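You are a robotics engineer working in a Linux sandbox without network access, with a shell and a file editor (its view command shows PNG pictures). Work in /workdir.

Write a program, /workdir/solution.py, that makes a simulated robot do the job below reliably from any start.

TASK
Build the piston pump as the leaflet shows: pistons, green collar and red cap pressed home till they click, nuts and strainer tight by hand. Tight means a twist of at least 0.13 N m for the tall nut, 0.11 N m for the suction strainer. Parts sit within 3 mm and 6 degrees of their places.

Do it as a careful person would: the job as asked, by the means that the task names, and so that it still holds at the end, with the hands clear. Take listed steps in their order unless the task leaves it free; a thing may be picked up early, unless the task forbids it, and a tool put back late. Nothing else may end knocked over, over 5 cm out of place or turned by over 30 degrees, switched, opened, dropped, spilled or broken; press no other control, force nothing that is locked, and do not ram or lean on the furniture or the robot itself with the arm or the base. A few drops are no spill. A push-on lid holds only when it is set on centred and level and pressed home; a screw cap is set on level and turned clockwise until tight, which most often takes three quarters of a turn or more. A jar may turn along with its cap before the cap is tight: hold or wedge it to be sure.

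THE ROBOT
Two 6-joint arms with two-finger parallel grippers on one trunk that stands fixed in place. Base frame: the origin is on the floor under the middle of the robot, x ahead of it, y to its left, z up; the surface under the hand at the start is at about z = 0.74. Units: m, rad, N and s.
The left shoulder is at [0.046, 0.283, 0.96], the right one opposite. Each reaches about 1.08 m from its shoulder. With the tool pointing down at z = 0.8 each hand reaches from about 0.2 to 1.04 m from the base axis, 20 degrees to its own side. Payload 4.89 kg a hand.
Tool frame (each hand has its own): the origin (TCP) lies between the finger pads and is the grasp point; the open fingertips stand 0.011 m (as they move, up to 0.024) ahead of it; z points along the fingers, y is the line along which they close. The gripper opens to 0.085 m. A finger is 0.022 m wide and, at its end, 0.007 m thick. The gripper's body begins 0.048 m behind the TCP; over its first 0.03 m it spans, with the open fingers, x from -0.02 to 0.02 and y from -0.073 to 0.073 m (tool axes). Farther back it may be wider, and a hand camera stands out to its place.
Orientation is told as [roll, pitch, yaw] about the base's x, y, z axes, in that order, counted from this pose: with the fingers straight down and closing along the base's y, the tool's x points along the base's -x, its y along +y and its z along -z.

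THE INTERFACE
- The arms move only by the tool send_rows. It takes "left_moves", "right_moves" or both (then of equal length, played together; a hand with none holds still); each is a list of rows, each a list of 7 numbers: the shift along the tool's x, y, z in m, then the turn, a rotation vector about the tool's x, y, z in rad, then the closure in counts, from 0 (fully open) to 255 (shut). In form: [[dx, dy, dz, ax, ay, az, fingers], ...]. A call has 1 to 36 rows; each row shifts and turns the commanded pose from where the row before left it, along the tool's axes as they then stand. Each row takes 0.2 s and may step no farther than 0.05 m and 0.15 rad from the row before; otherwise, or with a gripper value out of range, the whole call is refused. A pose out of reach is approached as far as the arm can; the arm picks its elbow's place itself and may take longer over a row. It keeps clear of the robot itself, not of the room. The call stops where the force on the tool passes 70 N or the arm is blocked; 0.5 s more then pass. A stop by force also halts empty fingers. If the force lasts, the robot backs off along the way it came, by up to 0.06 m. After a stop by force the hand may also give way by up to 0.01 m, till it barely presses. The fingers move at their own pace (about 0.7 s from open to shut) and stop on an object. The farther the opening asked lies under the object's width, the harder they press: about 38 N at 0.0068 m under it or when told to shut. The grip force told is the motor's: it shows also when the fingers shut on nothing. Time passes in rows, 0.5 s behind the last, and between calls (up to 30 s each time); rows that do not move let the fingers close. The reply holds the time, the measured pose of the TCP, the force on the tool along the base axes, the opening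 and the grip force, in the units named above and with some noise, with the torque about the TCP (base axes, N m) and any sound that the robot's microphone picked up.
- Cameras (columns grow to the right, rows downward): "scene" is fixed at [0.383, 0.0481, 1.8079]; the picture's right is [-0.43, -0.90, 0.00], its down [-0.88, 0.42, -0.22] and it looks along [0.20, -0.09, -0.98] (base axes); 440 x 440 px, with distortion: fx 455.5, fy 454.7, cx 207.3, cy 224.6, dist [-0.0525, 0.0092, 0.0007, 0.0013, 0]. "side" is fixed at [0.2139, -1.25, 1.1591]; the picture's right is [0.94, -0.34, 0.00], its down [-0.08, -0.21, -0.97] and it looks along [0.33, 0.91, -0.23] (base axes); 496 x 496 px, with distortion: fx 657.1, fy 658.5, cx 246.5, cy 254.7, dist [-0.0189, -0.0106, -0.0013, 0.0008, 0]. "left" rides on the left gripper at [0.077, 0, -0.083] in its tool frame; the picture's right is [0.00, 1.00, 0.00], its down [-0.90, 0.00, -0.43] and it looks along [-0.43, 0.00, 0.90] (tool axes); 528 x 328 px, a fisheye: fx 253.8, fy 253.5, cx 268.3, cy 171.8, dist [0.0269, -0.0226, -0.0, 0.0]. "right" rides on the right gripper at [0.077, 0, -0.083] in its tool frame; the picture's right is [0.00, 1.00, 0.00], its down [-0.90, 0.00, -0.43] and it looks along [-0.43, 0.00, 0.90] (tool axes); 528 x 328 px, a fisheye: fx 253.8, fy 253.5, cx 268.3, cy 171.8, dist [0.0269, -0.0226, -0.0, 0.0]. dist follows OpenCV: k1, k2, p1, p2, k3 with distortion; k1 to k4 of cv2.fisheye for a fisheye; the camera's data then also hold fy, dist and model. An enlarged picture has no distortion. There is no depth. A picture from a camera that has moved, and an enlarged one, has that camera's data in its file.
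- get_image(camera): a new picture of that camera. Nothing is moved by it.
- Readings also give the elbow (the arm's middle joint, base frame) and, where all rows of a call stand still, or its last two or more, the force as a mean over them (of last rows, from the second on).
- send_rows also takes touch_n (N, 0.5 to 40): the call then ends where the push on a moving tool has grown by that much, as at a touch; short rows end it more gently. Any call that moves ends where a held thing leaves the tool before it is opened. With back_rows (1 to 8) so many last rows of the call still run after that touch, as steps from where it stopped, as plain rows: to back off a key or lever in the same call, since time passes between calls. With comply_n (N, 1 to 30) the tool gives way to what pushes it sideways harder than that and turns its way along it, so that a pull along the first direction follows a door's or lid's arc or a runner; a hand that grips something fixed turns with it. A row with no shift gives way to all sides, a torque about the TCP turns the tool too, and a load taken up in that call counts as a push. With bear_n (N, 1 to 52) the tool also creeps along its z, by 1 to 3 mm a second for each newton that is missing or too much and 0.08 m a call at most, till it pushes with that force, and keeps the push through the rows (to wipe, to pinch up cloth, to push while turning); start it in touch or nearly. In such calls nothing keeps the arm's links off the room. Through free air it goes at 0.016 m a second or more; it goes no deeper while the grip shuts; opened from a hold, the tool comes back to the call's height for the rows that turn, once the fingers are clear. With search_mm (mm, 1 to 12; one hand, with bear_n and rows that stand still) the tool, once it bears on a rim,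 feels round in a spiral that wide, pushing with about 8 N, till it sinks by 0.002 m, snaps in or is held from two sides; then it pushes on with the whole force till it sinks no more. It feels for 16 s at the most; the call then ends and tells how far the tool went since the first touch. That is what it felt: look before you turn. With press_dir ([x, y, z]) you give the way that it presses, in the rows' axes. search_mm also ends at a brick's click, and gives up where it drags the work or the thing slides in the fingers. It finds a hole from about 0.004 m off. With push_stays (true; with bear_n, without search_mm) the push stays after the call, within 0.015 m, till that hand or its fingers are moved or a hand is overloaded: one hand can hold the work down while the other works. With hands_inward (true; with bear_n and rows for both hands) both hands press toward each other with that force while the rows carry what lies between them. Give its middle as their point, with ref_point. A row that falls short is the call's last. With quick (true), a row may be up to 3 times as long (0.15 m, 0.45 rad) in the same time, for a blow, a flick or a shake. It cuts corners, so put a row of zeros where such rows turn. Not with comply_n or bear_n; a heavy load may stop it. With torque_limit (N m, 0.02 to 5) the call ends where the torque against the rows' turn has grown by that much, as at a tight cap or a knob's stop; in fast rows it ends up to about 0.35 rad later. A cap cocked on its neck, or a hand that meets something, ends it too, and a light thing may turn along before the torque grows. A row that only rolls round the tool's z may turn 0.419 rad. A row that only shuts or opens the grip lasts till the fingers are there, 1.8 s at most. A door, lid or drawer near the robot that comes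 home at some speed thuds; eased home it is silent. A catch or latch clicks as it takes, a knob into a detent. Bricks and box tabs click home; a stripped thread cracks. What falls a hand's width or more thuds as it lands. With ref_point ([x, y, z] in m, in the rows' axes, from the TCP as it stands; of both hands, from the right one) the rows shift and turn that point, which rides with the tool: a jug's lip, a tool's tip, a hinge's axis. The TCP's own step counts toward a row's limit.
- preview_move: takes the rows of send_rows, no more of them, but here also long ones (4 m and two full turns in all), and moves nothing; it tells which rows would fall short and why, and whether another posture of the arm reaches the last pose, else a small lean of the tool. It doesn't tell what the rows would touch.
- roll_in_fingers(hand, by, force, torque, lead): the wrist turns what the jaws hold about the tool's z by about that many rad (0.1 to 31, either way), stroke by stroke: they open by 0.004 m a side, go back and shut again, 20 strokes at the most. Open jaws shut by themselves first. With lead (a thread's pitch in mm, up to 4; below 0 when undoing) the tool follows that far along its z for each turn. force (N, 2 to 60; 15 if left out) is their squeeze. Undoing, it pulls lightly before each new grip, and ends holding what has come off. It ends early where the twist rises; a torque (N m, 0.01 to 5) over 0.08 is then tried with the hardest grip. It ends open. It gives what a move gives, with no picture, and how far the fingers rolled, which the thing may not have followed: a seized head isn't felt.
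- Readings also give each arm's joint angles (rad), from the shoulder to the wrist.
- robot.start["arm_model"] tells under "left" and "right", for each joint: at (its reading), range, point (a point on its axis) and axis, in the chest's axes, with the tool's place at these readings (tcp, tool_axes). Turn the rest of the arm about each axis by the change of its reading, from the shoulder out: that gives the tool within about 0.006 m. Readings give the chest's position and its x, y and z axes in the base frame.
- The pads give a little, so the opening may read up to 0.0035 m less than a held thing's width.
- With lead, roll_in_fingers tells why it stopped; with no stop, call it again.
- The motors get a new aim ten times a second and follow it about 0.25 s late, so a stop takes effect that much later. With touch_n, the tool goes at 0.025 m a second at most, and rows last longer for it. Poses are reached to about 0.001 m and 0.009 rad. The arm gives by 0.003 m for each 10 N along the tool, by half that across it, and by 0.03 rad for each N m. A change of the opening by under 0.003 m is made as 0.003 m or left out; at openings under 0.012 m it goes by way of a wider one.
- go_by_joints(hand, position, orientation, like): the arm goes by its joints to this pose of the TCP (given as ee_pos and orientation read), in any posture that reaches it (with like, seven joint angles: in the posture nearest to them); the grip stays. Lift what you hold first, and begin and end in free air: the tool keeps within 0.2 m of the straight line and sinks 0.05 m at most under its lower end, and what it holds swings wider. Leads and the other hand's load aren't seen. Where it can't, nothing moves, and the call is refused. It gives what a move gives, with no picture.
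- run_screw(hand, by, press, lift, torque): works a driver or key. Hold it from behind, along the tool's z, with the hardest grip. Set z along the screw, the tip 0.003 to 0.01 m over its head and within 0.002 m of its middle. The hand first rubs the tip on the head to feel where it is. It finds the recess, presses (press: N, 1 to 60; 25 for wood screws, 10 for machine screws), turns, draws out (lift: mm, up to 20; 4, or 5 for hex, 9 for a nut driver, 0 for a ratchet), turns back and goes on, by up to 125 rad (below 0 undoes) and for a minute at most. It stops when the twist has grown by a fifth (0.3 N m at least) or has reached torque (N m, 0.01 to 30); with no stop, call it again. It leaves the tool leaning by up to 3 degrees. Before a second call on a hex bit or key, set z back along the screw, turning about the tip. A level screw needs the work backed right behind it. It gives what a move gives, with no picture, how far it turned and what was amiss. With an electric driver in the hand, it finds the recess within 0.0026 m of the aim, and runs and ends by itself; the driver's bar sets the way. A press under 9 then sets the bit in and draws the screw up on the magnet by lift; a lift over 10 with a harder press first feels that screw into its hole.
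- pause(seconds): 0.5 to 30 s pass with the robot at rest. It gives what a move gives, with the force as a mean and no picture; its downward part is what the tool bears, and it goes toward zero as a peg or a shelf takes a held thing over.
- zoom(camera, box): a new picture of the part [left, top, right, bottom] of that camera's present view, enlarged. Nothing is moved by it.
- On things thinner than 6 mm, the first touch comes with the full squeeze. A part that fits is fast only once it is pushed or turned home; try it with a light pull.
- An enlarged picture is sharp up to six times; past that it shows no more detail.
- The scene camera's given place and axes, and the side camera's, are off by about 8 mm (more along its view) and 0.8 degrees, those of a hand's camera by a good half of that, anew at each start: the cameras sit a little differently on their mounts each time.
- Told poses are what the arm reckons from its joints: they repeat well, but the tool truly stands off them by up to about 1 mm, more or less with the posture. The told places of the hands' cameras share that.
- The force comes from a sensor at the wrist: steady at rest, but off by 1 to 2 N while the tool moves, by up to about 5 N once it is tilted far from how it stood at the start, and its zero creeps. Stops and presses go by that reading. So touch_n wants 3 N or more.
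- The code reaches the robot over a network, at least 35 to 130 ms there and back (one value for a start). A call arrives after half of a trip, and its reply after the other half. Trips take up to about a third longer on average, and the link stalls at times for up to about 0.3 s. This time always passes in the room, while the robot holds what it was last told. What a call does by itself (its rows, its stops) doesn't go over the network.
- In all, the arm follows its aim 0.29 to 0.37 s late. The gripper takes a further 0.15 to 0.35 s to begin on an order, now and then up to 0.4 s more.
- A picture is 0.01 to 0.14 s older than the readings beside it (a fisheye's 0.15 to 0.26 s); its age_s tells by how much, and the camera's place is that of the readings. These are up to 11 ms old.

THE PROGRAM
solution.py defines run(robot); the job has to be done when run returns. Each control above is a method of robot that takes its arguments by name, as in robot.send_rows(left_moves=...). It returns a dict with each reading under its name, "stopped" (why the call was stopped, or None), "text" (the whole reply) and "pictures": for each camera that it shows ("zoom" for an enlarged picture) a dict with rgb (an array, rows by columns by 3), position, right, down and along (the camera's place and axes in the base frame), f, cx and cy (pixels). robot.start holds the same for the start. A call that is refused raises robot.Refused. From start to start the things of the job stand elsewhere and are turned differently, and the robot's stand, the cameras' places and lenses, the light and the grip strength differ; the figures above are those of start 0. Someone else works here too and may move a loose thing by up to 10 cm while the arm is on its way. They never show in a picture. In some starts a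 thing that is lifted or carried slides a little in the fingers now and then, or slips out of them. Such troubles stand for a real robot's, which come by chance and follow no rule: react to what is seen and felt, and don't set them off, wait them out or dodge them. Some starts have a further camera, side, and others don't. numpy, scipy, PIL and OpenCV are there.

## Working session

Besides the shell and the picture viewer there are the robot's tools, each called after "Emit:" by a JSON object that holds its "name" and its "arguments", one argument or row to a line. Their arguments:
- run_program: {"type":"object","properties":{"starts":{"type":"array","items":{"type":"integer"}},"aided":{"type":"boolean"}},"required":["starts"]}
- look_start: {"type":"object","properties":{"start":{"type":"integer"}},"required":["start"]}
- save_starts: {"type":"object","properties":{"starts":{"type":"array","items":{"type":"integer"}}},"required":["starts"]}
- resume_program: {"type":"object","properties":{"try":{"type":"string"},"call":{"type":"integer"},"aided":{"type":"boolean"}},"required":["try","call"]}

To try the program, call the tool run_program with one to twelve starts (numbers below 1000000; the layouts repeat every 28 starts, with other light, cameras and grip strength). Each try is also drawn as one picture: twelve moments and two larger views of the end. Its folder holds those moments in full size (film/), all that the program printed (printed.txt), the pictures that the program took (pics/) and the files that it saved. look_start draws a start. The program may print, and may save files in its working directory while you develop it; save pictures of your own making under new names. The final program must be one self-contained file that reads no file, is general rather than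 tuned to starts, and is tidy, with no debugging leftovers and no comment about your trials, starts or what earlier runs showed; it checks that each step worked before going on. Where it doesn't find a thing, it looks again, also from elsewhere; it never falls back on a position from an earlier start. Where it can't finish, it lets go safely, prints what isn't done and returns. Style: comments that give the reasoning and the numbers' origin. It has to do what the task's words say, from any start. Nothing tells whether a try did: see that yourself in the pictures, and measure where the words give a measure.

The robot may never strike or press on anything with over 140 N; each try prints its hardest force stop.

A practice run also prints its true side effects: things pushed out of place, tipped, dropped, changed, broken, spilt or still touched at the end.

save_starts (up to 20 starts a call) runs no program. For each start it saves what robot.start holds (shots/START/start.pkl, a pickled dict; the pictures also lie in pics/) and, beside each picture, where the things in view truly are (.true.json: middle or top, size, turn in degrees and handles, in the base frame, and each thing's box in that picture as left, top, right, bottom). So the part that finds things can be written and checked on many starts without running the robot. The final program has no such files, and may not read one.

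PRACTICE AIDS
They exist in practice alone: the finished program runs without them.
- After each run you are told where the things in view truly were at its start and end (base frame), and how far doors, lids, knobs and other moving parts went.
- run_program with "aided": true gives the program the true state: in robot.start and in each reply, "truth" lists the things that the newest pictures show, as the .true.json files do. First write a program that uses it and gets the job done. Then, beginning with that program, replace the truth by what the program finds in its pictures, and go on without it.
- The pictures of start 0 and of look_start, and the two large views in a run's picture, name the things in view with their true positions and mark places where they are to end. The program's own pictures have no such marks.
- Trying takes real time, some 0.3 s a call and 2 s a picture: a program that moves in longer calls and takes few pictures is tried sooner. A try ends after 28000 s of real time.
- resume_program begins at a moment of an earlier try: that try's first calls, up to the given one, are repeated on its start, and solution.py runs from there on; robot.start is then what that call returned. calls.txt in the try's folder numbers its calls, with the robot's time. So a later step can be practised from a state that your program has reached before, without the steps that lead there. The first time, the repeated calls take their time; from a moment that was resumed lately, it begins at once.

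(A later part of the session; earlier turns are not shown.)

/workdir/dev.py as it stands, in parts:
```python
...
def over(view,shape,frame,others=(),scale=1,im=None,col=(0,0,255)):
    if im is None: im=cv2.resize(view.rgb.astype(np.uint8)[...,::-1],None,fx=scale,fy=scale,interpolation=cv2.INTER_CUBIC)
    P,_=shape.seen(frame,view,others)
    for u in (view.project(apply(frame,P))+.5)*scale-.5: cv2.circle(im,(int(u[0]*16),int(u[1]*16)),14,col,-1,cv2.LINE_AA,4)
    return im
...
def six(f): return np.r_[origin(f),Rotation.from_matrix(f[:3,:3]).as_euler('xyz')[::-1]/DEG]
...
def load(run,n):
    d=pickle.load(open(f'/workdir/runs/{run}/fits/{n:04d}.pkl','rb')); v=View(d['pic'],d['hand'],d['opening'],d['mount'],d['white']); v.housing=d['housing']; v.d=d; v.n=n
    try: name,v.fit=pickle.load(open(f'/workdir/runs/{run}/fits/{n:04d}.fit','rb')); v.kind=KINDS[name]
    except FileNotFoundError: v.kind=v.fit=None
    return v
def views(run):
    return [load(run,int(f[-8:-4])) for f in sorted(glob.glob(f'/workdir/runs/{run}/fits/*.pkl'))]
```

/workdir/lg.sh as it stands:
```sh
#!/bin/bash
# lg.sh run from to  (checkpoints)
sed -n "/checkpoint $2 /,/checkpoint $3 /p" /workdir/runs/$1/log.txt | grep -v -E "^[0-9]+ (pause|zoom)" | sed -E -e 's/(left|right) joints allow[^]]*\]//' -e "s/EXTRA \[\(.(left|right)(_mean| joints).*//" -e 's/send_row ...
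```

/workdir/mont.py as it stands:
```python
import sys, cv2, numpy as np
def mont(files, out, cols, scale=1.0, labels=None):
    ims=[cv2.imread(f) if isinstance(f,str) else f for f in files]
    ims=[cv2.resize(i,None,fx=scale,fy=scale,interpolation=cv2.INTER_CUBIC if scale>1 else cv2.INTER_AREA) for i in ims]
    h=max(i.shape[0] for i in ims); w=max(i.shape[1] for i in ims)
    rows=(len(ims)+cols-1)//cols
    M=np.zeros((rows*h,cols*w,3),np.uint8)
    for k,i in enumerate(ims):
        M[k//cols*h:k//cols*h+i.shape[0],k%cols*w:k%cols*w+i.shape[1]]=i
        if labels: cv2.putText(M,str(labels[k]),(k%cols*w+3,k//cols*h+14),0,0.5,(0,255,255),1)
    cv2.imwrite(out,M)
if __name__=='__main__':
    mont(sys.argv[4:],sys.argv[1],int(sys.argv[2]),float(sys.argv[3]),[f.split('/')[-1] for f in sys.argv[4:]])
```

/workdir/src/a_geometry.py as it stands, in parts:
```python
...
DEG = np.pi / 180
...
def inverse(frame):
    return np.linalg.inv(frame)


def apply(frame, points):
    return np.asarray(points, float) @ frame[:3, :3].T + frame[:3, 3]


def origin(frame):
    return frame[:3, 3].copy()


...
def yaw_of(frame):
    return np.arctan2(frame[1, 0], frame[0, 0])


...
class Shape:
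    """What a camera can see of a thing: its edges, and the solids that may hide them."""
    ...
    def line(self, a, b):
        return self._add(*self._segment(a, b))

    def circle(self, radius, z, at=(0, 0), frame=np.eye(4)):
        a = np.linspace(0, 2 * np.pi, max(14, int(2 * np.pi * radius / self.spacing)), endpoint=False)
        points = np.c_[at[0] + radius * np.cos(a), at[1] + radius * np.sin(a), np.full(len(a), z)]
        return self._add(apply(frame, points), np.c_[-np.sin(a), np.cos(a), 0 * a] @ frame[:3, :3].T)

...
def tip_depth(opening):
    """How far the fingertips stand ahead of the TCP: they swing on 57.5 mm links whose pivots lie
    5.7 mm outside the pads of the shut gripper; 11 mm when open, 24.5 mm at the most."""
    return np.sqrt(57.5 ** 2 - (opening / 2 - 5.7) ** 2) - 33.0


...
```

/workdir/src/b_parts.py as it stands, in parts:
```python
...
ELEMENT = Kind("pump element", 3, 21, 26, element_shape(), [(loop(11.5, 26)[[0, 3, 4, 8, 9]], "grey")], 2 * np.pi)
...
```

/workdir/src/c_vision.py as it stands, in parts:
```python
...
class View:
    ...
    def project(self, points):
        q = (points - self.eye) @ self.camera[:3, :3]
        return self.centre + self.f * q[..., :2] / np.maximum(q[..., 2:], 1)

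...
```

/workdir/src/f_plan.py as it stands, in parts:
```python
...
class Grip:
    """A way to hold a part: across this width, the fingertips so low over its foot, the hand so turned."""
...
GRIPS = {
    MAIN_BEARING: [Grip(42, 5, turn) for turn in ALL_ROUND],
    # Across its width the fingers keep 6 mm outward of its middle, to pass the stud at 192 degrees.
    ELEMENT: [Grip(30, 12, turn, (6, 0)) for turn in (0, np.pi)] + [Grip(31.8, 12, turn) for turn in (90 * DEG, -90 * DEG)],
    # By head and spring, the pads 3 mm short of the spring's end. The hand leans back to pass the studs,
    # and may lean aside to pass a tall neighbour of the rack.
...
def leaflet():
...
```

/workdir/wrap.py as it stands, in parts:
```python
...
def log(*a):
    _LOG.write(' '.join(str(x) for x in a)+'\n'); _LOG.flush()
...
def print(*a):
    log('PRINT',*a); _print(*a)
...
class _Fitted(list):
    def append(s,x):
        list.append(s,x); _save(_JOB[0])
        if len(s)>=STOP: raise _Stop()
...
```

```bash
cd /workdir && for s in 5 7; do W=250 ./lg.sh 016_start$s 4 7 | grep -E "bear_n|touch_n=8|touch_n=10|checkp|fit@"; done; W=200 ./lg.sh 016_start3 8 10 | grep -v "^  *File\|~~\|^    "; W=250 ./lg.sh 016_start0 6 7 | grep -v "^  *File\|~~\|^    "|tail -6
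```

```text
==== checkpoint 4 call 156 real 317s
 fit@161 piston rack scan 0.83 q 0.71 in housing [108.1 234.9 -0. -0.5 0. -0.] in hand [13.6 -1.9 -123.3 0.1 4.3 0.]
167 right=6 touch_n=10 c=237 | t326 at[62.3 189.7 35.2 -0.5 -17. 0.1] err[0.6 0.4 1.] F[1.6 -0.6 0.6] Tq[0.12 0.21 0.03] w14.1 f22.2 
170 right=18 touch_n=8 c=237 | t335 at[15.2 0.6 66.9 0. -13.7 0.1] err[-0.9 0.6 0.2] F[-5.5 1.1 1.5] Tq[0.12 0.17 0.08] w14.1 f22.3 
171 right=5 bear_n=16 press_dir=[-0.97 -0. 0.24] c=237 | t336 at[16.1 0.4 67. 0. -13.2 0.1] err[0. 0.4 0.3] F[-14.3 1. 1.1] Tq[0.06 0.3 0.06] w14.1 f22.5 
172 right=5 bear_n=22 press_dir=[-0.97 -0. 0.23] c=237 | t338 at[20.4 1. 66.8 0. -13. 0.] err[4.3 0.6 -0.2] F[-17.2 0.3 1.6] Tq[-0.01 0.3 0.] w14.1 f21.5 || heard: snap EXTRA [('heard', 'snap')]
==== checkpoint 5 call 178 real 365s
 fit@182 piston rack scan 0.86 q 0.93 in housing [108. 234.8 -0. 0. 0. -0.] in hand [13.9 -0.9 -124.8 0.4 4.5 0.1]
188 right=6 touch_n=10 c=237 | t360 at[62.3 234.9 34.1 0.1 -16.9 -0.1] err[0.3 0.1 -0.1] F[1.2 -0.5 0.4] Tq[0.1 0.16 0.03] w14.1 f24.3 
191 right=18 touch_n=8 c=237 | t370 at[-0.5 0.8 66.7 120. -13.5 -0.1] err[7.6 -13.1 -0.] F[0.8 -1.5 -0.1] Tq[0.08 0.04 0.03] w14.1 f24.2 || stopped in row 7: TOUCH EXTRA [('stopped in row 7 (right hand)', "the force on the tool changed by as much as 
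192 right=5 bear_n=16 press_dir=[-0.97 0. 0.23] c=237 | t371 at[-0.7 1. 67.2 119.8 -13.2 0.2] err[-0.2 0.2 0.5] F[7.8 -13.8 -0.4] Tq[-0.08 -0.08 0.06] w14.1 f24.2 
193 right=5 bear_n=22 press_dir=[-0.97 0. 0.23] c=237 | t373 at[-2.6 3.6 66.7 119.9 -13.1 0.2] err[-1.9 2.6 -0.5] F[8. -16.1 -1.] Tq[-0.08 -0.06 0.11] w14.1 f24.0 
194 right=5 bear_n=28 press_dir=[-0.97 0. 0.23] c=237 | t375 at[-6.3 9.3 66.6 119.9 -13.1 0.4] err[-3.7 5.7 -0.1] F[7.1 -18.1 -0.5] Tq[-0.14 -0.02 0.15] w13.7 f24.2 
==== checkpoint 6 call 200 real 411s
 fit@205 piston rack scan 0.76 q 0.92 in housing [105.8 236. 0. -0. 0. -0.] in hand [17.5 1.3 -127.9 -0.7 4.3 -0.]
212 left=6 touch_n=10 c=237 | t405 at[60.8 281.9 33.6 -0. -17.2 0.] err[1.1 -0.1 -0.6] F[-0.4 -1.5 0.6] Tq[0.18 0. 0.09] w14.1 f24.1 
==== checkpoint 4 call 169 real 288s
 fit@174 piston rack scan 0.86 q 0.92 in housing [107.2 235. -0. 0. 0. -0.] in hand [15.4 0.6 -126.5 -0.1 4.2 0.1]
180 left=6 touch_n=10 c=237 | t303 at[61.2 187.5 34.5 0.2 -16.9 -0.1] err[0.1 -1.6 0.3] F[1.9 0.1 -0.4] Tq[-0.01 0.25 -0.02] w13.9 f23.9 
185 left=19 touch_n=8 c=237 | t314 at[12.8 -0.4 66.6 -0.1 -13.8 0.] err[-3.3 -0.4 -0.1] F[-1. -0.4 0.6] Tq[0.06 0. 0.] w13.9 f23.8 || stopped in row 19: TOUCH EXTRA [('stopped in row 19 (left hand)', "the force on the tool changed by as much as was a
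186 left=5 bear_n=16 press_dir=[-0.97 0. 0.24] c=237 | t316 at[14.6 -0.5 66.6 -0.1 -13.1 0.] err[1.8 -0.1 0.] F[-14.6 1.9 3.7] Tq[0.09 0.36 0.09] w13.9 f23.6 
187 left=5 bear_n=22 press_dir=[-0.97 0. 0.23] c=237 | t318 at[19.2 -0.1 66.5 -0.1 -13. 0.] err[4.6 0.4 -0.1] F[-16. 4.8 5.4] Tq[-0.03 0.47 0.06] w13.9 f23.6 
188 left=5 bear_n=28 press_dir=[-0.97 0. 0.23] c=237 | t319 at[20.8 -0.2 66.6 0. -12.4 0.2] err[1.6 -0.1 0.1] F[-30.1 8.9 7.5] Tq[0.09 0.66 0.16] w13.9 f24.2 
==== checkpoint 5 call 194 real 353s
 fit@199 piston rack scan 0.86 q 0.92 in housing [107.7 235.1 0. 0. 0. -0.] in hand [20.4 2.2 -123.8 0. 4.5 0.1]
205 right=6 touch_n=10 c=237 | t350 at[61.4 235.2 34.5 0. -17. 0.1] err[-0.2 0.2 0.3] F[0.5 0.5 1.1] Tq[-0.03 0.11 -0.05] w13.9 f23.1 
208 right=18 touch_n=8 c=237 | t360 at[-1.1 2.8 66.7 120.1 -13.6 0.1] err[6.9 -11.1 -0.1] F[1.5 -0.6 -0.7] Tq[-0.06 0.1 0.] w13.9 f23.1 || stopped in row 10: TOUCH EXTRA [('stopped in row 10 (right hand)', "the force on the tool changed by as much as
209 right=5 bear_n=16 press_dir=[-0.97 -0. 0.23] c=237 | t361 at[-2.5 4.9 67. 119.7 -13.3 0.] err[-1.4 2.1 0.3] F[9.2 -11.2 -1.9] Tq[-0.28 -0.07 -0.08] w13.9 f22.9 
210 right=5 bear_n=22 press_dir=[-0.97 0.01 0.23] c=237 | t363 at[-5.4 10. 67.2 119.7 -13.3 0.] err[-2.9 5.1 0.2] F[8.8 -12. -2.3] Tq[-0.32 -0.08 -0.07] w13.6 f22.7 
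211 right=5 bear_n=28 press_dir=[-0.97 0.01 0.23] c=237 | t365 at[-9.7 17.2 67.9 119.7 -13. 0.1] err[-4.3 7.2 0.7] F[10.9 -17.3 0.1] Tq[-0.52 -0.12 0.] w13.6 f22.2 
==== checkpoint 6 call 217 real 407s
 fit@222 piston rack scan 0.88 q 0.93 in housing [107.4 235.1 0. 0. 0. -0.] in hand [11.1 -2.2 -128.6 -0.2 4.5 -0.2]
228 left=6 touch_n=10 c=237 | t393 at[61.9 280.3 34.9 -0.2 -17.1 0.3] err[0.5 -0.8 0.7] F[1.1 -0.5 0.2] Tq[0.07 0.15 0.01] w13.9 f24.5 
==== checkpoint 8 call 239 real 504s
240 left=1 c=1 | t444 at[-0.1 -0.1 150.7 -120. 0. -0.2] err[-0.1 -0.1 0.6] F[-0.5 0.2 -0.3] Tq[-0.02 -0.04 -0.03] w84.4 f0.0 
241 left=24 c=1 | t450 at[-12.5 346.3 94. 0. -0.1 -0.1] err[0.6 0.1 -0.] F[0.3 0.5 -0.4] Tq[-0.09 0.07 0.] w84.4 f0.0 
 fit@243 cam bearing scan 0.98 q 0.98 in housing [-13.2 346.1 0. 0. -0. 0.] in hand [-1.1 0.3 -94. 0. 0.1 0.1]
244 left=1 c=112 | t453 at[-12.3 346.1 94.1 0. -0.1 -0.1] err[0.7 -0.1 0.1] F[0.4 0.6 -0.4] Tq[-0.1 0.08 -0.01] w47.7 f0.0 
245 left=2 c=112 | t454 at[-12.4 346.3 43.4 0. -0.1 -0.1] err[0.8 0.1 0.4] F[0.1 0. 0.3] Tq[0. 0.04 0.01] w47.7 f0.0 
 fit@247 cam bearing scan 0.94 q 0.95 in housing [-13.4 346.1 0. 0. 0. 0.] in hand [-1. -0.1 -43.3 0. 0.2 0.1]
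248 left=5 touch_n=5.0 c=112 | t457 at[-11.7 346.2 31.2 0. -0.2 -0.1] err[1.5 0. 0.2] F[0.1 -0.2 0.1] Tq[0.04 0.03 0.] w47.7 f0.2 
249 left=1 c=165 | t460 at[-11.7 346.2 31.4 0. -0.1 -0.1] err[1.5 0. 0.4] F[0.5 -0.3 -0.4] Tq[0.03 0.08 0.] w38.0 f32.5 
250 left=17 c=165 | t464 at[1.6 -2.8 120.5 0. -0.2 -0.1] err[0.1 -0.8 0.8] F[0. 0.6 -0.5] Tq[-0.1 0. 0.02] w38.0 f32.5 
 fit@252 cam bearing scan 0.85 q 0.95 in housing [0.4 -3. 88.6 0. -0. -0.] in hand [-1. -0.3 -31.8 0. 0.1 0.1]
253 left=1 c=165 | t466 at[0.9 -1.1 115.2 0. -0.1 -0.1] err[-0.1 0.5 0.] F[0.5 0. 0.] Tq[0.01 0.07 0.01] w38.0 f32.9 
254 left=24 touch_n=8 c=165 | t472 at[1.6 -1.3 81.8 0. -0.1 -0.1] err[0.6 0.3 1.1] F[-0.3 0.5 0.] Tq[-0.09 -0.02 -0.02] w38.0 f33.6 
255 left=1 c=120 | t474 at[1.6 -1.3 81.8 0. -0.1 -0.1] err[0.6 0.3 1.1] F[0. 0.5 0.5] Tq[-0.1 0.03 -0.01] w44.7 f0.1 
256 left=2 c=120 | t475 at[0.9 -1.4 126.5 0. -0.2 -0.1] err[-0.1 0.2 0.8] F[0.4 0.1 -1.1] Tq[0. 0.06 -0.03] w44.7 f0.1 
257 left=2 c=120 | t476 at[-0.2 -2.3 150.9 0. -0.2 -0.1] err[-0.2 -0.3 0.9] F[-0.2 0.4 -1.4] Tq[-0.05 -0.03 -0.04] w44.7 f0.0 
 fit@259 cam bearing scan 0.90 q 0.93 in housing [0. -2. 41.5 -90. 0. -0.3] in hand [-0. 0.4 -109.3 -90. 0.1 -0.4]
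==== checkpoint 9 call 259 real 539s
260 left=24 c=120 | t483 at[-131.2 665.8 312.1 -0.1 0. 0.] err[3. 0.4 0.9] F[0.2 -0.4 -0.5] Tq[0.03 0.05 -0.01] w44.7 f0.2 
261 right=1 c=1 | t485 at[-135.8 -436.4 307.5 -0.1 0.3 0.4] err[1.2 -0.5 -1.5] F[0.7 0.4 0.2] Tq[-0.04 0.11 0.01] w85.3 f0.1 
262 right=24 c=1 | t491 at[-121.1 180.6 87.5 -0.1 0.3 0.4] err[0.7 0.1 0.4] F[0.2 0.4 0.3] Tq[-0.05 0.01 0.] w85.3 f0.1 
 fit@264 green collar scan 0.74 q 0.48 in housing [-120.1 181.7 -0. -0.4 0. 0.] in hand [1.4 0.5 -87.4 -0.2 -0.3 -0.4]
PRINT the green collar is no longer where it was
265 right=24 c=1 | t498 at[-138.7 -435.3 310.9 -0.5 0.2 0.2] err[-0.6 -0.1 0.6] F[-0.1 0.3 -0.5] Tq[-0.04 -0.01 0.01] w85.3 f0.1 
266 left=17 c=120 | t502 at[-129.3 181.3 321.1 -0.1 0. 0.] err[0.2 0.1 1.1] F[-0.2 0.3 -1.1] Tq[-0.04 0.01 -0.01] w44.7 f0.0 
267 left=1 c=1 | t504 at[-129.1 181. 321.3 -0.1 0. 0.] err[0.4 -0.2 1.] F[0.2 0.8 -0.8] Tq[-0.12 0.06 -0.01] w84.8 f0.0 
270 left=17 c=1 | t510 at[-131.7 666. 311.9 -0.1 0. 0.] err[2.5 0.6 0.7] F[0.3 -0.3 -0.4] Tq[0.03 0.04 -0.03] w84.8 f0.0 
271 right=1 c=1 | t511 at[-138.6 -435.1 311. -0.5 0.1 0.1] err[-0.4 0.1 0.5] F[-0.3 0.4 -0.5] Tq[-0.05 -0.03 0.] w85.3 f0.2 
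272 right=24 c=1 | t517 at[-122. 180.3 87.2 -0.5 0.2 0.1] err[-0.2 0. 0.1] F[0. 0.7 0.5] Tq[-0.11 0.01 0.02] w85.3 f0.1 
 fit@274 green collar scan 0.75 q 0.46 in housing [-119.9 181.6 -0. -0.4 0. 0.] in hand [2.2 1.1 -87.2 0.2 -0.1 -0.1]
PRINT the green collar is no longer where it was
275 right=24 c=1 | t524 at[-137.9 -435.1 310.3 -0.5 0.2 0.2] err[0.2 0.1 0.] F[-0.1 0.2 0.8] Tq[-0.06 -0.03 -0.01] w85.3 f0.0 
276 left=17 c=1 | t528 at[-129.9 181. 320.6 -0.1 0. 0.1] err[-0.4 0. 0.6] F[-0.2 0.5 0.1] Tq[-0.08 0.01 -0.01] w84.8 f0.0 
279 left=17 c=1 | t534 at[-132.5 665.5 311.1 -0.1 0. 0.] err[1.7 0.1 -0.1] F[-0.6 -0.1 -0.1] Tq[0.01 -0.07 -0.02] w84.8 f0.0 
280 right=1 c=1 | t535 at[-137.9 -435. 310.4 -0.5 0.1 0.1] err[0.2 0.2 0.1] F[0.1 0.4 0.7] Tq[-0.06 0. 0.] w85.3 f0.0 
281 right=24 c=1 | t541 at[-121.4 180.6 87.7 -0.5 0.2 0.1] err[0.1 -0.4 0.6] F[0.6 0.1 0.2] Tq[-0.05 0.09 -0.01] w85.3 f0.0 
 fit@283 green collar scan 0.74 q 0.45 in housing [-119.7 181.7 -0. -0.4 0. 0.] in hand [1.8 0.9 -87.2 0.2 -0.2 -0.1]
PRINT the green collar is no longer where it was
Traceback (most recent call last):
<run_path>.Trouble: the green collar is no longer where it was

 getattr(self, step.method)(step)
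 self.travel(hand, shifted(before, UP * 25), 32, 75)
 hand.move(*[b for a, b in zip(legs, legs[1:]) if not np.allclose(a, b, atol=0.01)] or [goal])
 raise Trouble(f"the {self.side} arm did not get where it was sent: {stopped or 'out of reach'}")
<run_path>.Trouble: the left arm did not get where it was sent: stopped in row 15: the held thing left the tool
```

```bash
cd /workdir && ls runs/016_start5/fits/*.jpg | tail -8; ls runs/016_start7/fits/*.jpg | tail -8; python3 mont.py v/a.png 4 0.7 runs/016_start5/fits/{0174,0178,0196,0200}.jpg runs/016_start7/fits/{0190,0194,0213,0217}.jpg runs/016_start3/fits/{0252,0259,0264}.jpg runs/016_start5/fits/0161.jpg
```

```text
runs/016_start5/fits/0156.jpg
runs/016_start5/fits/0161.jpg
runs/016_start5/fits/0174.jpg
runs/016_start5/fits/0178.jpg
runs/016_start5/fits/0182.jpg
runs/016_start5/fits/0196.jpg
runs/016_start5/fits/0200.jpg
runs/016_start5/fits/0205.jpg
runs/016_start7/fits/0169.jpg
runs/016_start7/fits/0174.jpg
runs/016_start7/fits/0190.jpg
runs/016_start7/fits/0194.jpg
runs/016_start7/fits/0199.jpg
runs/016_start7/fits/0213.jpg
runs/016_start7/fits/0217.jpg
runs/016_start7/fits/0222.jpg
```

View /workdir/v/a.png

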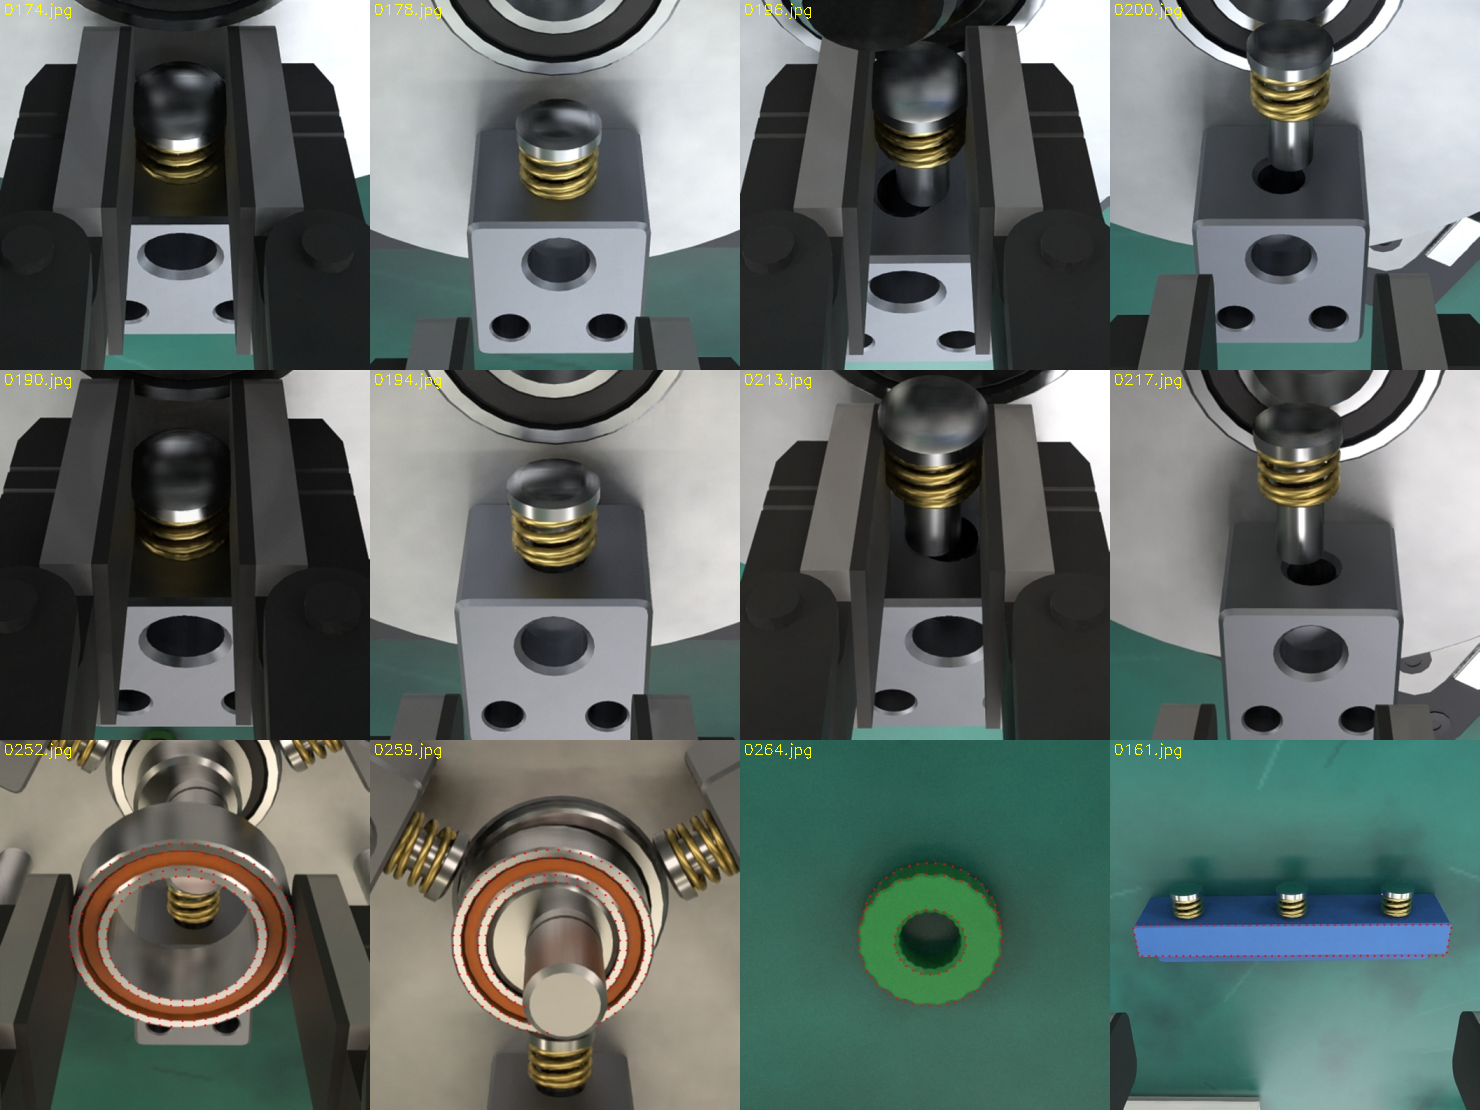

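```bash
cd /workdir && cat > t8.py <<'E'
from dev import *
import sys
for run in sys.argv[1:]:
    print(run)
    for l in open(f'runs/{run}/log.txt'):
        if l.startswith('cal'): print('  ',l.strip()[:150])
    for v in views(run):
        if v.kind and v.d['opening']<60:
            h=inverse(v.hand_pose)@v.fit
            if abs(h[1,3])<8 and h[2,3]>-75 and abs(v.d['opening']-2*GRIPS.get(v.kind,[Grip(0,0,0)])[0].width/2)<2.5:
                print('   ',v.n,v.d['side'],v.kind.name,np.round(apply(h,(6,0,0) if v.kind is ELEMENT else (0,0,0)),1),round(yaw_of(v.hand_pose)/DEG))
E
python3 t8.py 016_start0 016_start3 016_start5 016_start7
```

```text
016_start0
   cal left [ 1.64  0.61  7.6   0.13  0.45 -0.32] [635.87 -15.1  739.2   -0.16   0.     0.  ] [148.11 144.83 142.26]
   cal right [ 2.86 -0.49 -0.83  0.21 -0.48  0.63] [634.08 -15.84 740.43  -0.11   0.     0.  ] [165.09 171.52 171.31]
    74 left main bearing [  0.2   1.3 -27.6] 0
    94 left pump element [  0.4   0.8 -36.6] 0
    127 left pump element [ -1.1  -0.5 -36.1] 120
    148 left pump element [ -2.3   1.  -35.8] -120
016_start3
   cal left [ 0.77  2.54  5.02 -0.17 -0.2  -0.25] [ 533.68 -115.49  738.84   -0.05    0.      0.  ] [169.19 160.52 144.53]
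   cal right [ 3.28  4.27  3.33 -0.69  0.36  0.11] [ 535.29 -113.9   739.73    0.36    0.      0.  ] [152.85 152.56 143.64]
    73 left main bearing [ -0.6  -0.2 -27. ] 0
    96 right pump element [ -1.    0.7 -36.4] 0
    118 right pump element [ -0.4  -1.1 -35.6] 120
    142 left pump element [  1.7  -0.5 -36.4] -120
    231 left camshaft [  2.6   0.2 -71.9] -120
    252 left cam bearing [ -1.   -0.3 -31.8] 0
016_start5
   cal left [ 0.85 -0.51 -2.33  0.33 -0.51  0.13] [ 585.88 -114.55  738.51   -0.53    0.      0.  ] [172.96 175.26 172.79]
   cal right [ 0.64 -3.82 -8.88  0.13  0.09 -0.1 ] [ 583.99 -115.8   740.67    0.11    0.      0.  ] [190.43 195.38 195.82]
    73 right main bearing [ -0.3  -0.6 -27.8] 0
    93 right pump element [  0.9  -0.9 -35.2] 0
    127 right pump element [  1.5   1.2 -35.3] 120
    148 left pump element [ -1.9   1.2 -36.1] -121
016_start7
   cal left [ 3.59  1.87 -1.35 -0.08 -0.48  0.41] [ 683.72 -115.41  738.38   -0.04    0.      0.  ] [178.86 177.86 173.75]
   cal right [ 2.95  5.37 -9.36 -0.32  0.05  0.2 ] [ 686.41 -113.52  739.81   -0.02    0.      0.  ] [169.04 167.31 163.09]
    101 right main bearing [ -0.7   0.8 -26.8] 0
    121 right pump element [  0.5   0.9 -35.7] 0
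    141 right pump element [ -0.9  -1.2 -35.7] 120
    162 right pump element [  0.4  -4.4 -36.5] -30
```

```bash
cd /workdir && cat > t9.py <<'E'
from dev import *
ims=[]
for run,ns in (('016_start5',(93,127,174,196)),('016_start7',(121,141,190,213))):
  for n in ns:
    v=load(run,n); o=v.d['opening']; t=-tip_depth(o); s=Shape(1.)
    for sd in(-1,1): s.line((-11,sd*o/2,t),(-11,sd*o/2,t+37)).line((-11,sd*o/2,t),(11,sd*o/2,t))
    im=v.rgb.astype(np.uint8)[...,::-1].copy()
    im=(255*(im/255)**.6).astype(np.uint8)
    for u in v.project(apply(v.hand_pose,s.points)): cv2.circle(im,(int(u[0]*16),int(u[1]*16)),14,(0,255,255),-1,cv2.LINE_AA,4)
    if v.kind: over(v,v.kind.shape,v.fit,im=im)
    else: 
        k=v.d['fitted']-4; over(v,ELEMENT.shape,v.housing@leaflet()[1+k].place,im=im)
    print(run,n,six(inverse(v.hand_pose)@v.told),o)
    ims.append(im)
mont(ims,'v/a.png',4,.75)
E
python3 t9.py
```

```text
016_start5 93 [-77.76  -0.84  83.15  90.05   0.04 154.48] 30.0
016_start5 127 [-76.73   1.46  82.88  89.97   0.04 154.5 ] 30.0
016_start5 174 [-77.88  -0.81  83.16  90.    -0.02 154.45] 14.1
016_start5 196 [-76.98   1.2   82.94  90.11   0.06 154.51] 13.700000000000001
016_start7 121 [-75.7    0.76  83.    90.01   0.04 154.44] 29.9
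016_start7 141 [-76.71  -1.28  83.05  89.92   0.03 154.56] 29.9
016_start7 190 [-78.33  -0.75  81.78  89.96  -0.04 154.47] 13.899999999999999
016_start7 213 [-76.62  -1.32  82.77  89.99   0.11 154.59] 13.6
```

View /workdir/v/a.png

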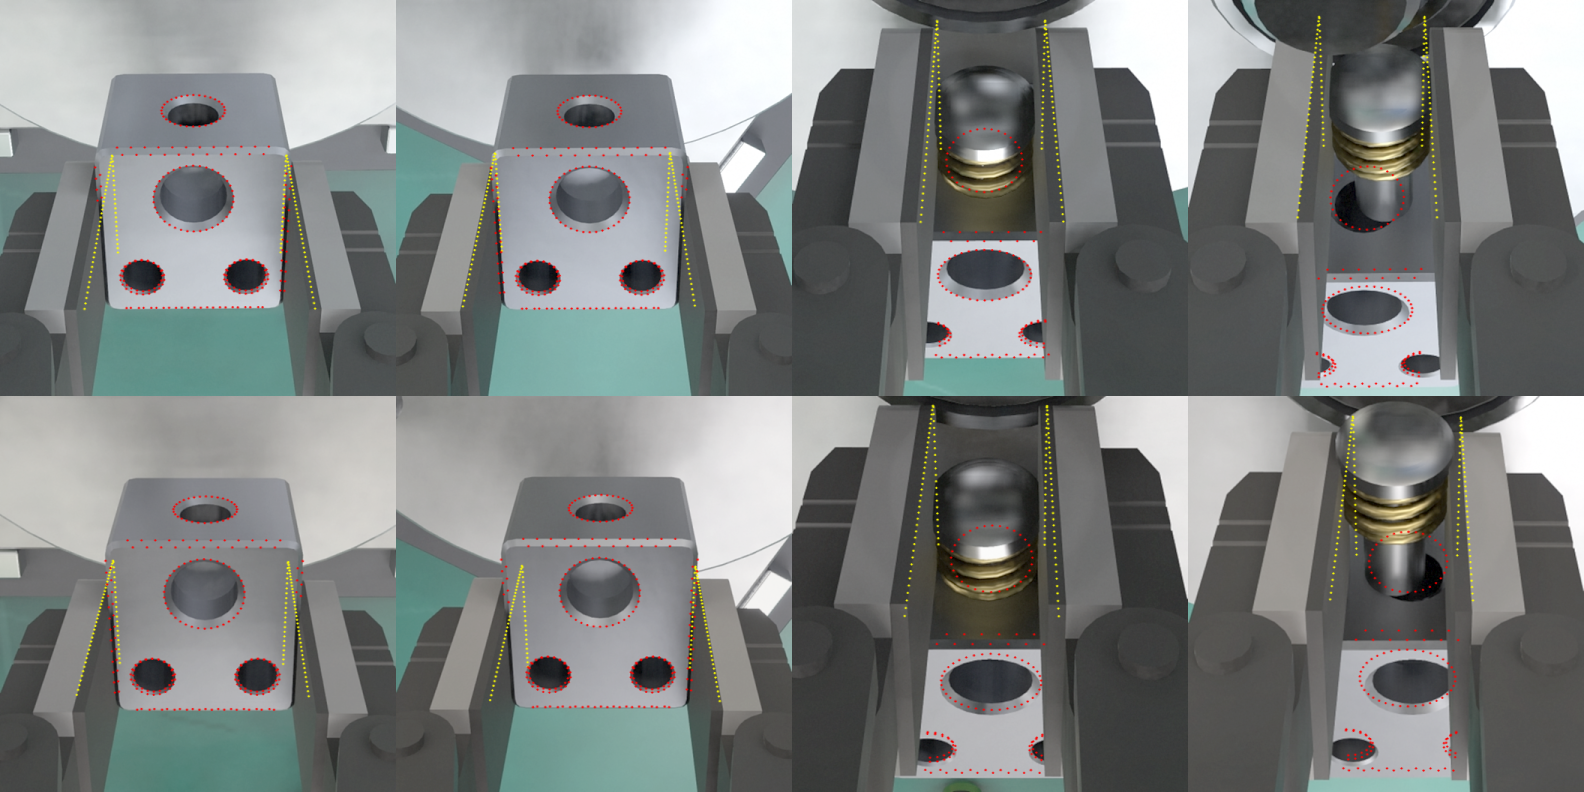

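```bash
cd /workdir && cat > t10.py <<'E'
from dev import *
import sys
for run in sys.argv[1:]:
    print(run)
    for side in('left','right'):
        V=[v for v in views(run) if v.d['side']==side]
        R=np.array([origin(v.told)-apply(v.hand_pose,(-77,0,83)) for v in V])
        A=np.vstack([np.c_[v.hand_pose[:3,:3],np.eye(3)] for v in V]); x=np.linalg.lstsq(A,R.ravel(),rcond=None)[0]
        print(' ',side,len(V),'mean',R.mean(0),'std',R.std(0),'fit lens',x[:3],'bias',x[3:],'res',(R.ravel()-A@x).reshape(-1,3).std(0))
        if run.endswith('7') and side=='right':
            for v,r in zip(V,R): print('     ',v.n,np.round(six(v.hand_pose)[:5]),r)
E
python3 t10.py 016_start0 016_start3 016_start5 016_start7
```

```text
016_start0
  left 35 mean [ 1.    0.74 -1.18] std [0.17 0.21 0.15] fit lens [ 0.11  0.04 -0.23] bias [ 0.92  0.7  -0.96] res [0.15 0.2  0.16]
  right 10 mean [-0.63 -0.74  0.13] std [0.13 0.17 0.14] fit lens [ 0.03  0.07 -0.11] bias [-0.65 -0.8   0.24] res [0.12 0.17 0.14]
016_start3
  left 30 mean [-0.86 -0.77 -1.27] std [0.17 0.18 0.16] fit lens [0.12 0.01 0.19] bias [-0.94 -0.75 -1.46] res [0.17 0.16 0.16]
  right 27 mean [0.81 0.83 0.04] std [0.2  0.19 0.12] fit lens [0.13 0.01 0.52] bias [ 0.73  0.8  -0.48] res [0.18 0.18 0.12]
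016_start5
  left 15 mean [ 1.34  0.6  -1.43] std [0.16 0.19 0.22] fit lens [ 0.16  0.04 -0.18] bias [ 1.23  0.59 -1.26] res [0.15 0.17 0.22]
  right 30 mean [-0.92 -0.66  0.07] std [0.19 0.13 0.14] fit lens [ 0.13  0.05 -0.22] bias [-1.   -0.73  0.28] res [0.16 0.12 0.14]
016_start7
  left 16 mean [-1.26 -0.74 -1.63] std [0.14 0.15 0.15] fit lens [ 0.15  0.03 -0.35] bias [-1.4  -0.77 -1.29] res [0.15 0.12 0.14]
  right 34 mean [1.22 0.8  0.02] std [0.16 0.15 0.17] fit lens [ 0.17  0.03 -0.22] bias [1.1  0.76 0.24] res [0.13 0.13 0.17]
      4 [ 560. -100. 1110.    0.    0.] [1.1 0.7 0.2]
      7 [ 653. -119.  907.    0.    0.] [1.1 0.8 0. ]
      10 [ 714. -118.  906.   -0.   26.] [ 1.16  0.87 -0.13]
      13 [ 678. -136.  890.   75.   -0.] [ 1.18  1.05 -0.05]
      16 [ 587. -118.  967.    0.   -9.] [1.22 0.84 0.29]
      19 [676. -99. 889. -75.   0.] [1.4  0.4  0.22]
      51 [ 744. -285. 1058.   -0.   -0.] [1.27 0.95 0.05]
      54 [ 566. -285. 1058.   -0.   -0.] [ 1.17  0.85 -0.15]
      57 [ 744. -545. 1058.   -0.    0.] [ 1.33  0.9  -0.15]
      60 [ 565. -546. 1058.   -0.    0.] [ 1.33  0.7  -0.15]
      71 [ 675. -165. 1058.    0.    0.] [ 1.05  0.75 -0.03]
      74 [ 676. -416. 1058.    0.    0.] [1.13 0.85 0.15]
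      77 [ 675. -616. 1058.   -0.    0.] [1.62 1.01 0.02]
      80 [ 743. -536. 1058.   -0.    0.] [1.12 0.91 0.12]
      83 [ 743. -266. 1058.   -0.    0.] [1.42 0.81 0.22]
      92 [533. -84. 832.  -0.   0.] [ 1.35  0.71 -0.23]
      96 [536. -82. 780.  -0.   0.] [ 1.45  0.81 -0.13]
      101 [ 686. -114.  809.   -0.   -0.] [ 1.11  0.75 -0.01]
      108 [ 687. -114.  890.   -0.   -0.] [1.28 0.74 0.04]
      112 [633.  43. 846.  13.   0.] [ 1.09  0.76 -0.25]
      116 [641.  46. 796.  13.   0.] [ 1.19  0.96 -0.15]
      121 [ 743. -114.  834.   -0.    0.] [1.3  0.76 0.  ]
      128 [ 737. -113.  890.   -0.    0.] [1.3  0.59 0.2 ]
      132 [554. 159. 846.  -3.   0.] [ 1.34  0.89 -0.15]
      136 [563. 160. 796.  -3.   0.] [1.3 0.8 0.1]
      141 [658. -64. 833. 120.   0.] [0.97 0.89 0.05]
      149 [661. -70. 889. 120.  -0.] [0.87 1.   0.45]
      153 [553.  90. 846.  57.   0.] [1.26 0.53 0.05]
      157 [556.  92. 796.  57.  -0.] [1.28 0.67 0.11]
      162 [ 661. -158.  833.  -30.   -0.] [ 1.31  0.67 -0.11]
      169 [ 661. -158.  890.  -30.    0.] [1.41 0.54 0.12]
      199 [764. 119. 862.   0.  -4.] [1.13 0.72 0.35]
      213 [677. -96. 808. 120. -13.] [ 0.94  1.02 -0.14]
      217 [672. -89. 857. 120. -14.] [ 1.08  1.1  -0.24]
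```

```bash
cd /workdir && for r in 011_start0 011_start2 014_start0 016_start0 016_start3 016_start5 016_start7; do echo $r; grep -E "^[0-9]+  (left|right)=1 c=" runs/$r/log.txt | sed -E 's/^([0-9]+)  (l|r)[a-z]+=1 c=([0-9]+) .* w([0-9.]+) f([0-9.]+).*/\1\2 c\3 w\4 f\5/' | awk '{f=substr($4,2)+0; if(f>5 && $2!=p) printf "%s | ",$0; p=$2}'; echo; done
```

```text
011_start0

011_start2

014_start0
186l c237 w14.1 f37.4 | 207l c237 w14.1 f25.7 | 228l c237 w14.1 f26.4 | 249r c237 w13.5 f26.2 | 
016_start0
71l c153 w41.7 f37.2 | 91l c189 w30.0 f37.9 | 124l c189 w30.0 f37.9 | 145l c189 w30.0 f37.8 | 165l c237 w14.1 f23.1 | 186l c237 w14.1 f27.0 | 207l c237 w14.1 f27.5 | 
016_start3
70l c153 w42.0 f33.7 | 93r c189 w30.0 f33.5 | 115r c189 w30.0 f33.9 | 139l c189 w30.0 f33.8 | 161r c237 w14.1 f21.7 | 183r c237 w14.1 f21.4 | 205l c237 w14.1 f21.5 | 228l c237 w13.7 f22.9 | 249l c165 w38.0 f32.5 | 
016_start5
70r c153 w41.4 f27.8 | 90r c189 w30.0 f27.1 | 124r c189 w30.0 f27.8 | 145l c189 w30.0 f27.6 | 166r c237 w14.1 f22.0 | 187r c237 w14.1 f24.6 | 211l c237 w14.1 f24.4 | 
016_start7
98r c153 w42.0 f26.9 | 118r c189 w29.9 f30.9 | 138r c189 w29.9 f30.7 | 159r c184 w32.0 f28.0 | 179l c237 w13.9 f23.3 | 204r c237 w13.9 f23.3 | 227l c237 w13.9 f24.6 | 
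```

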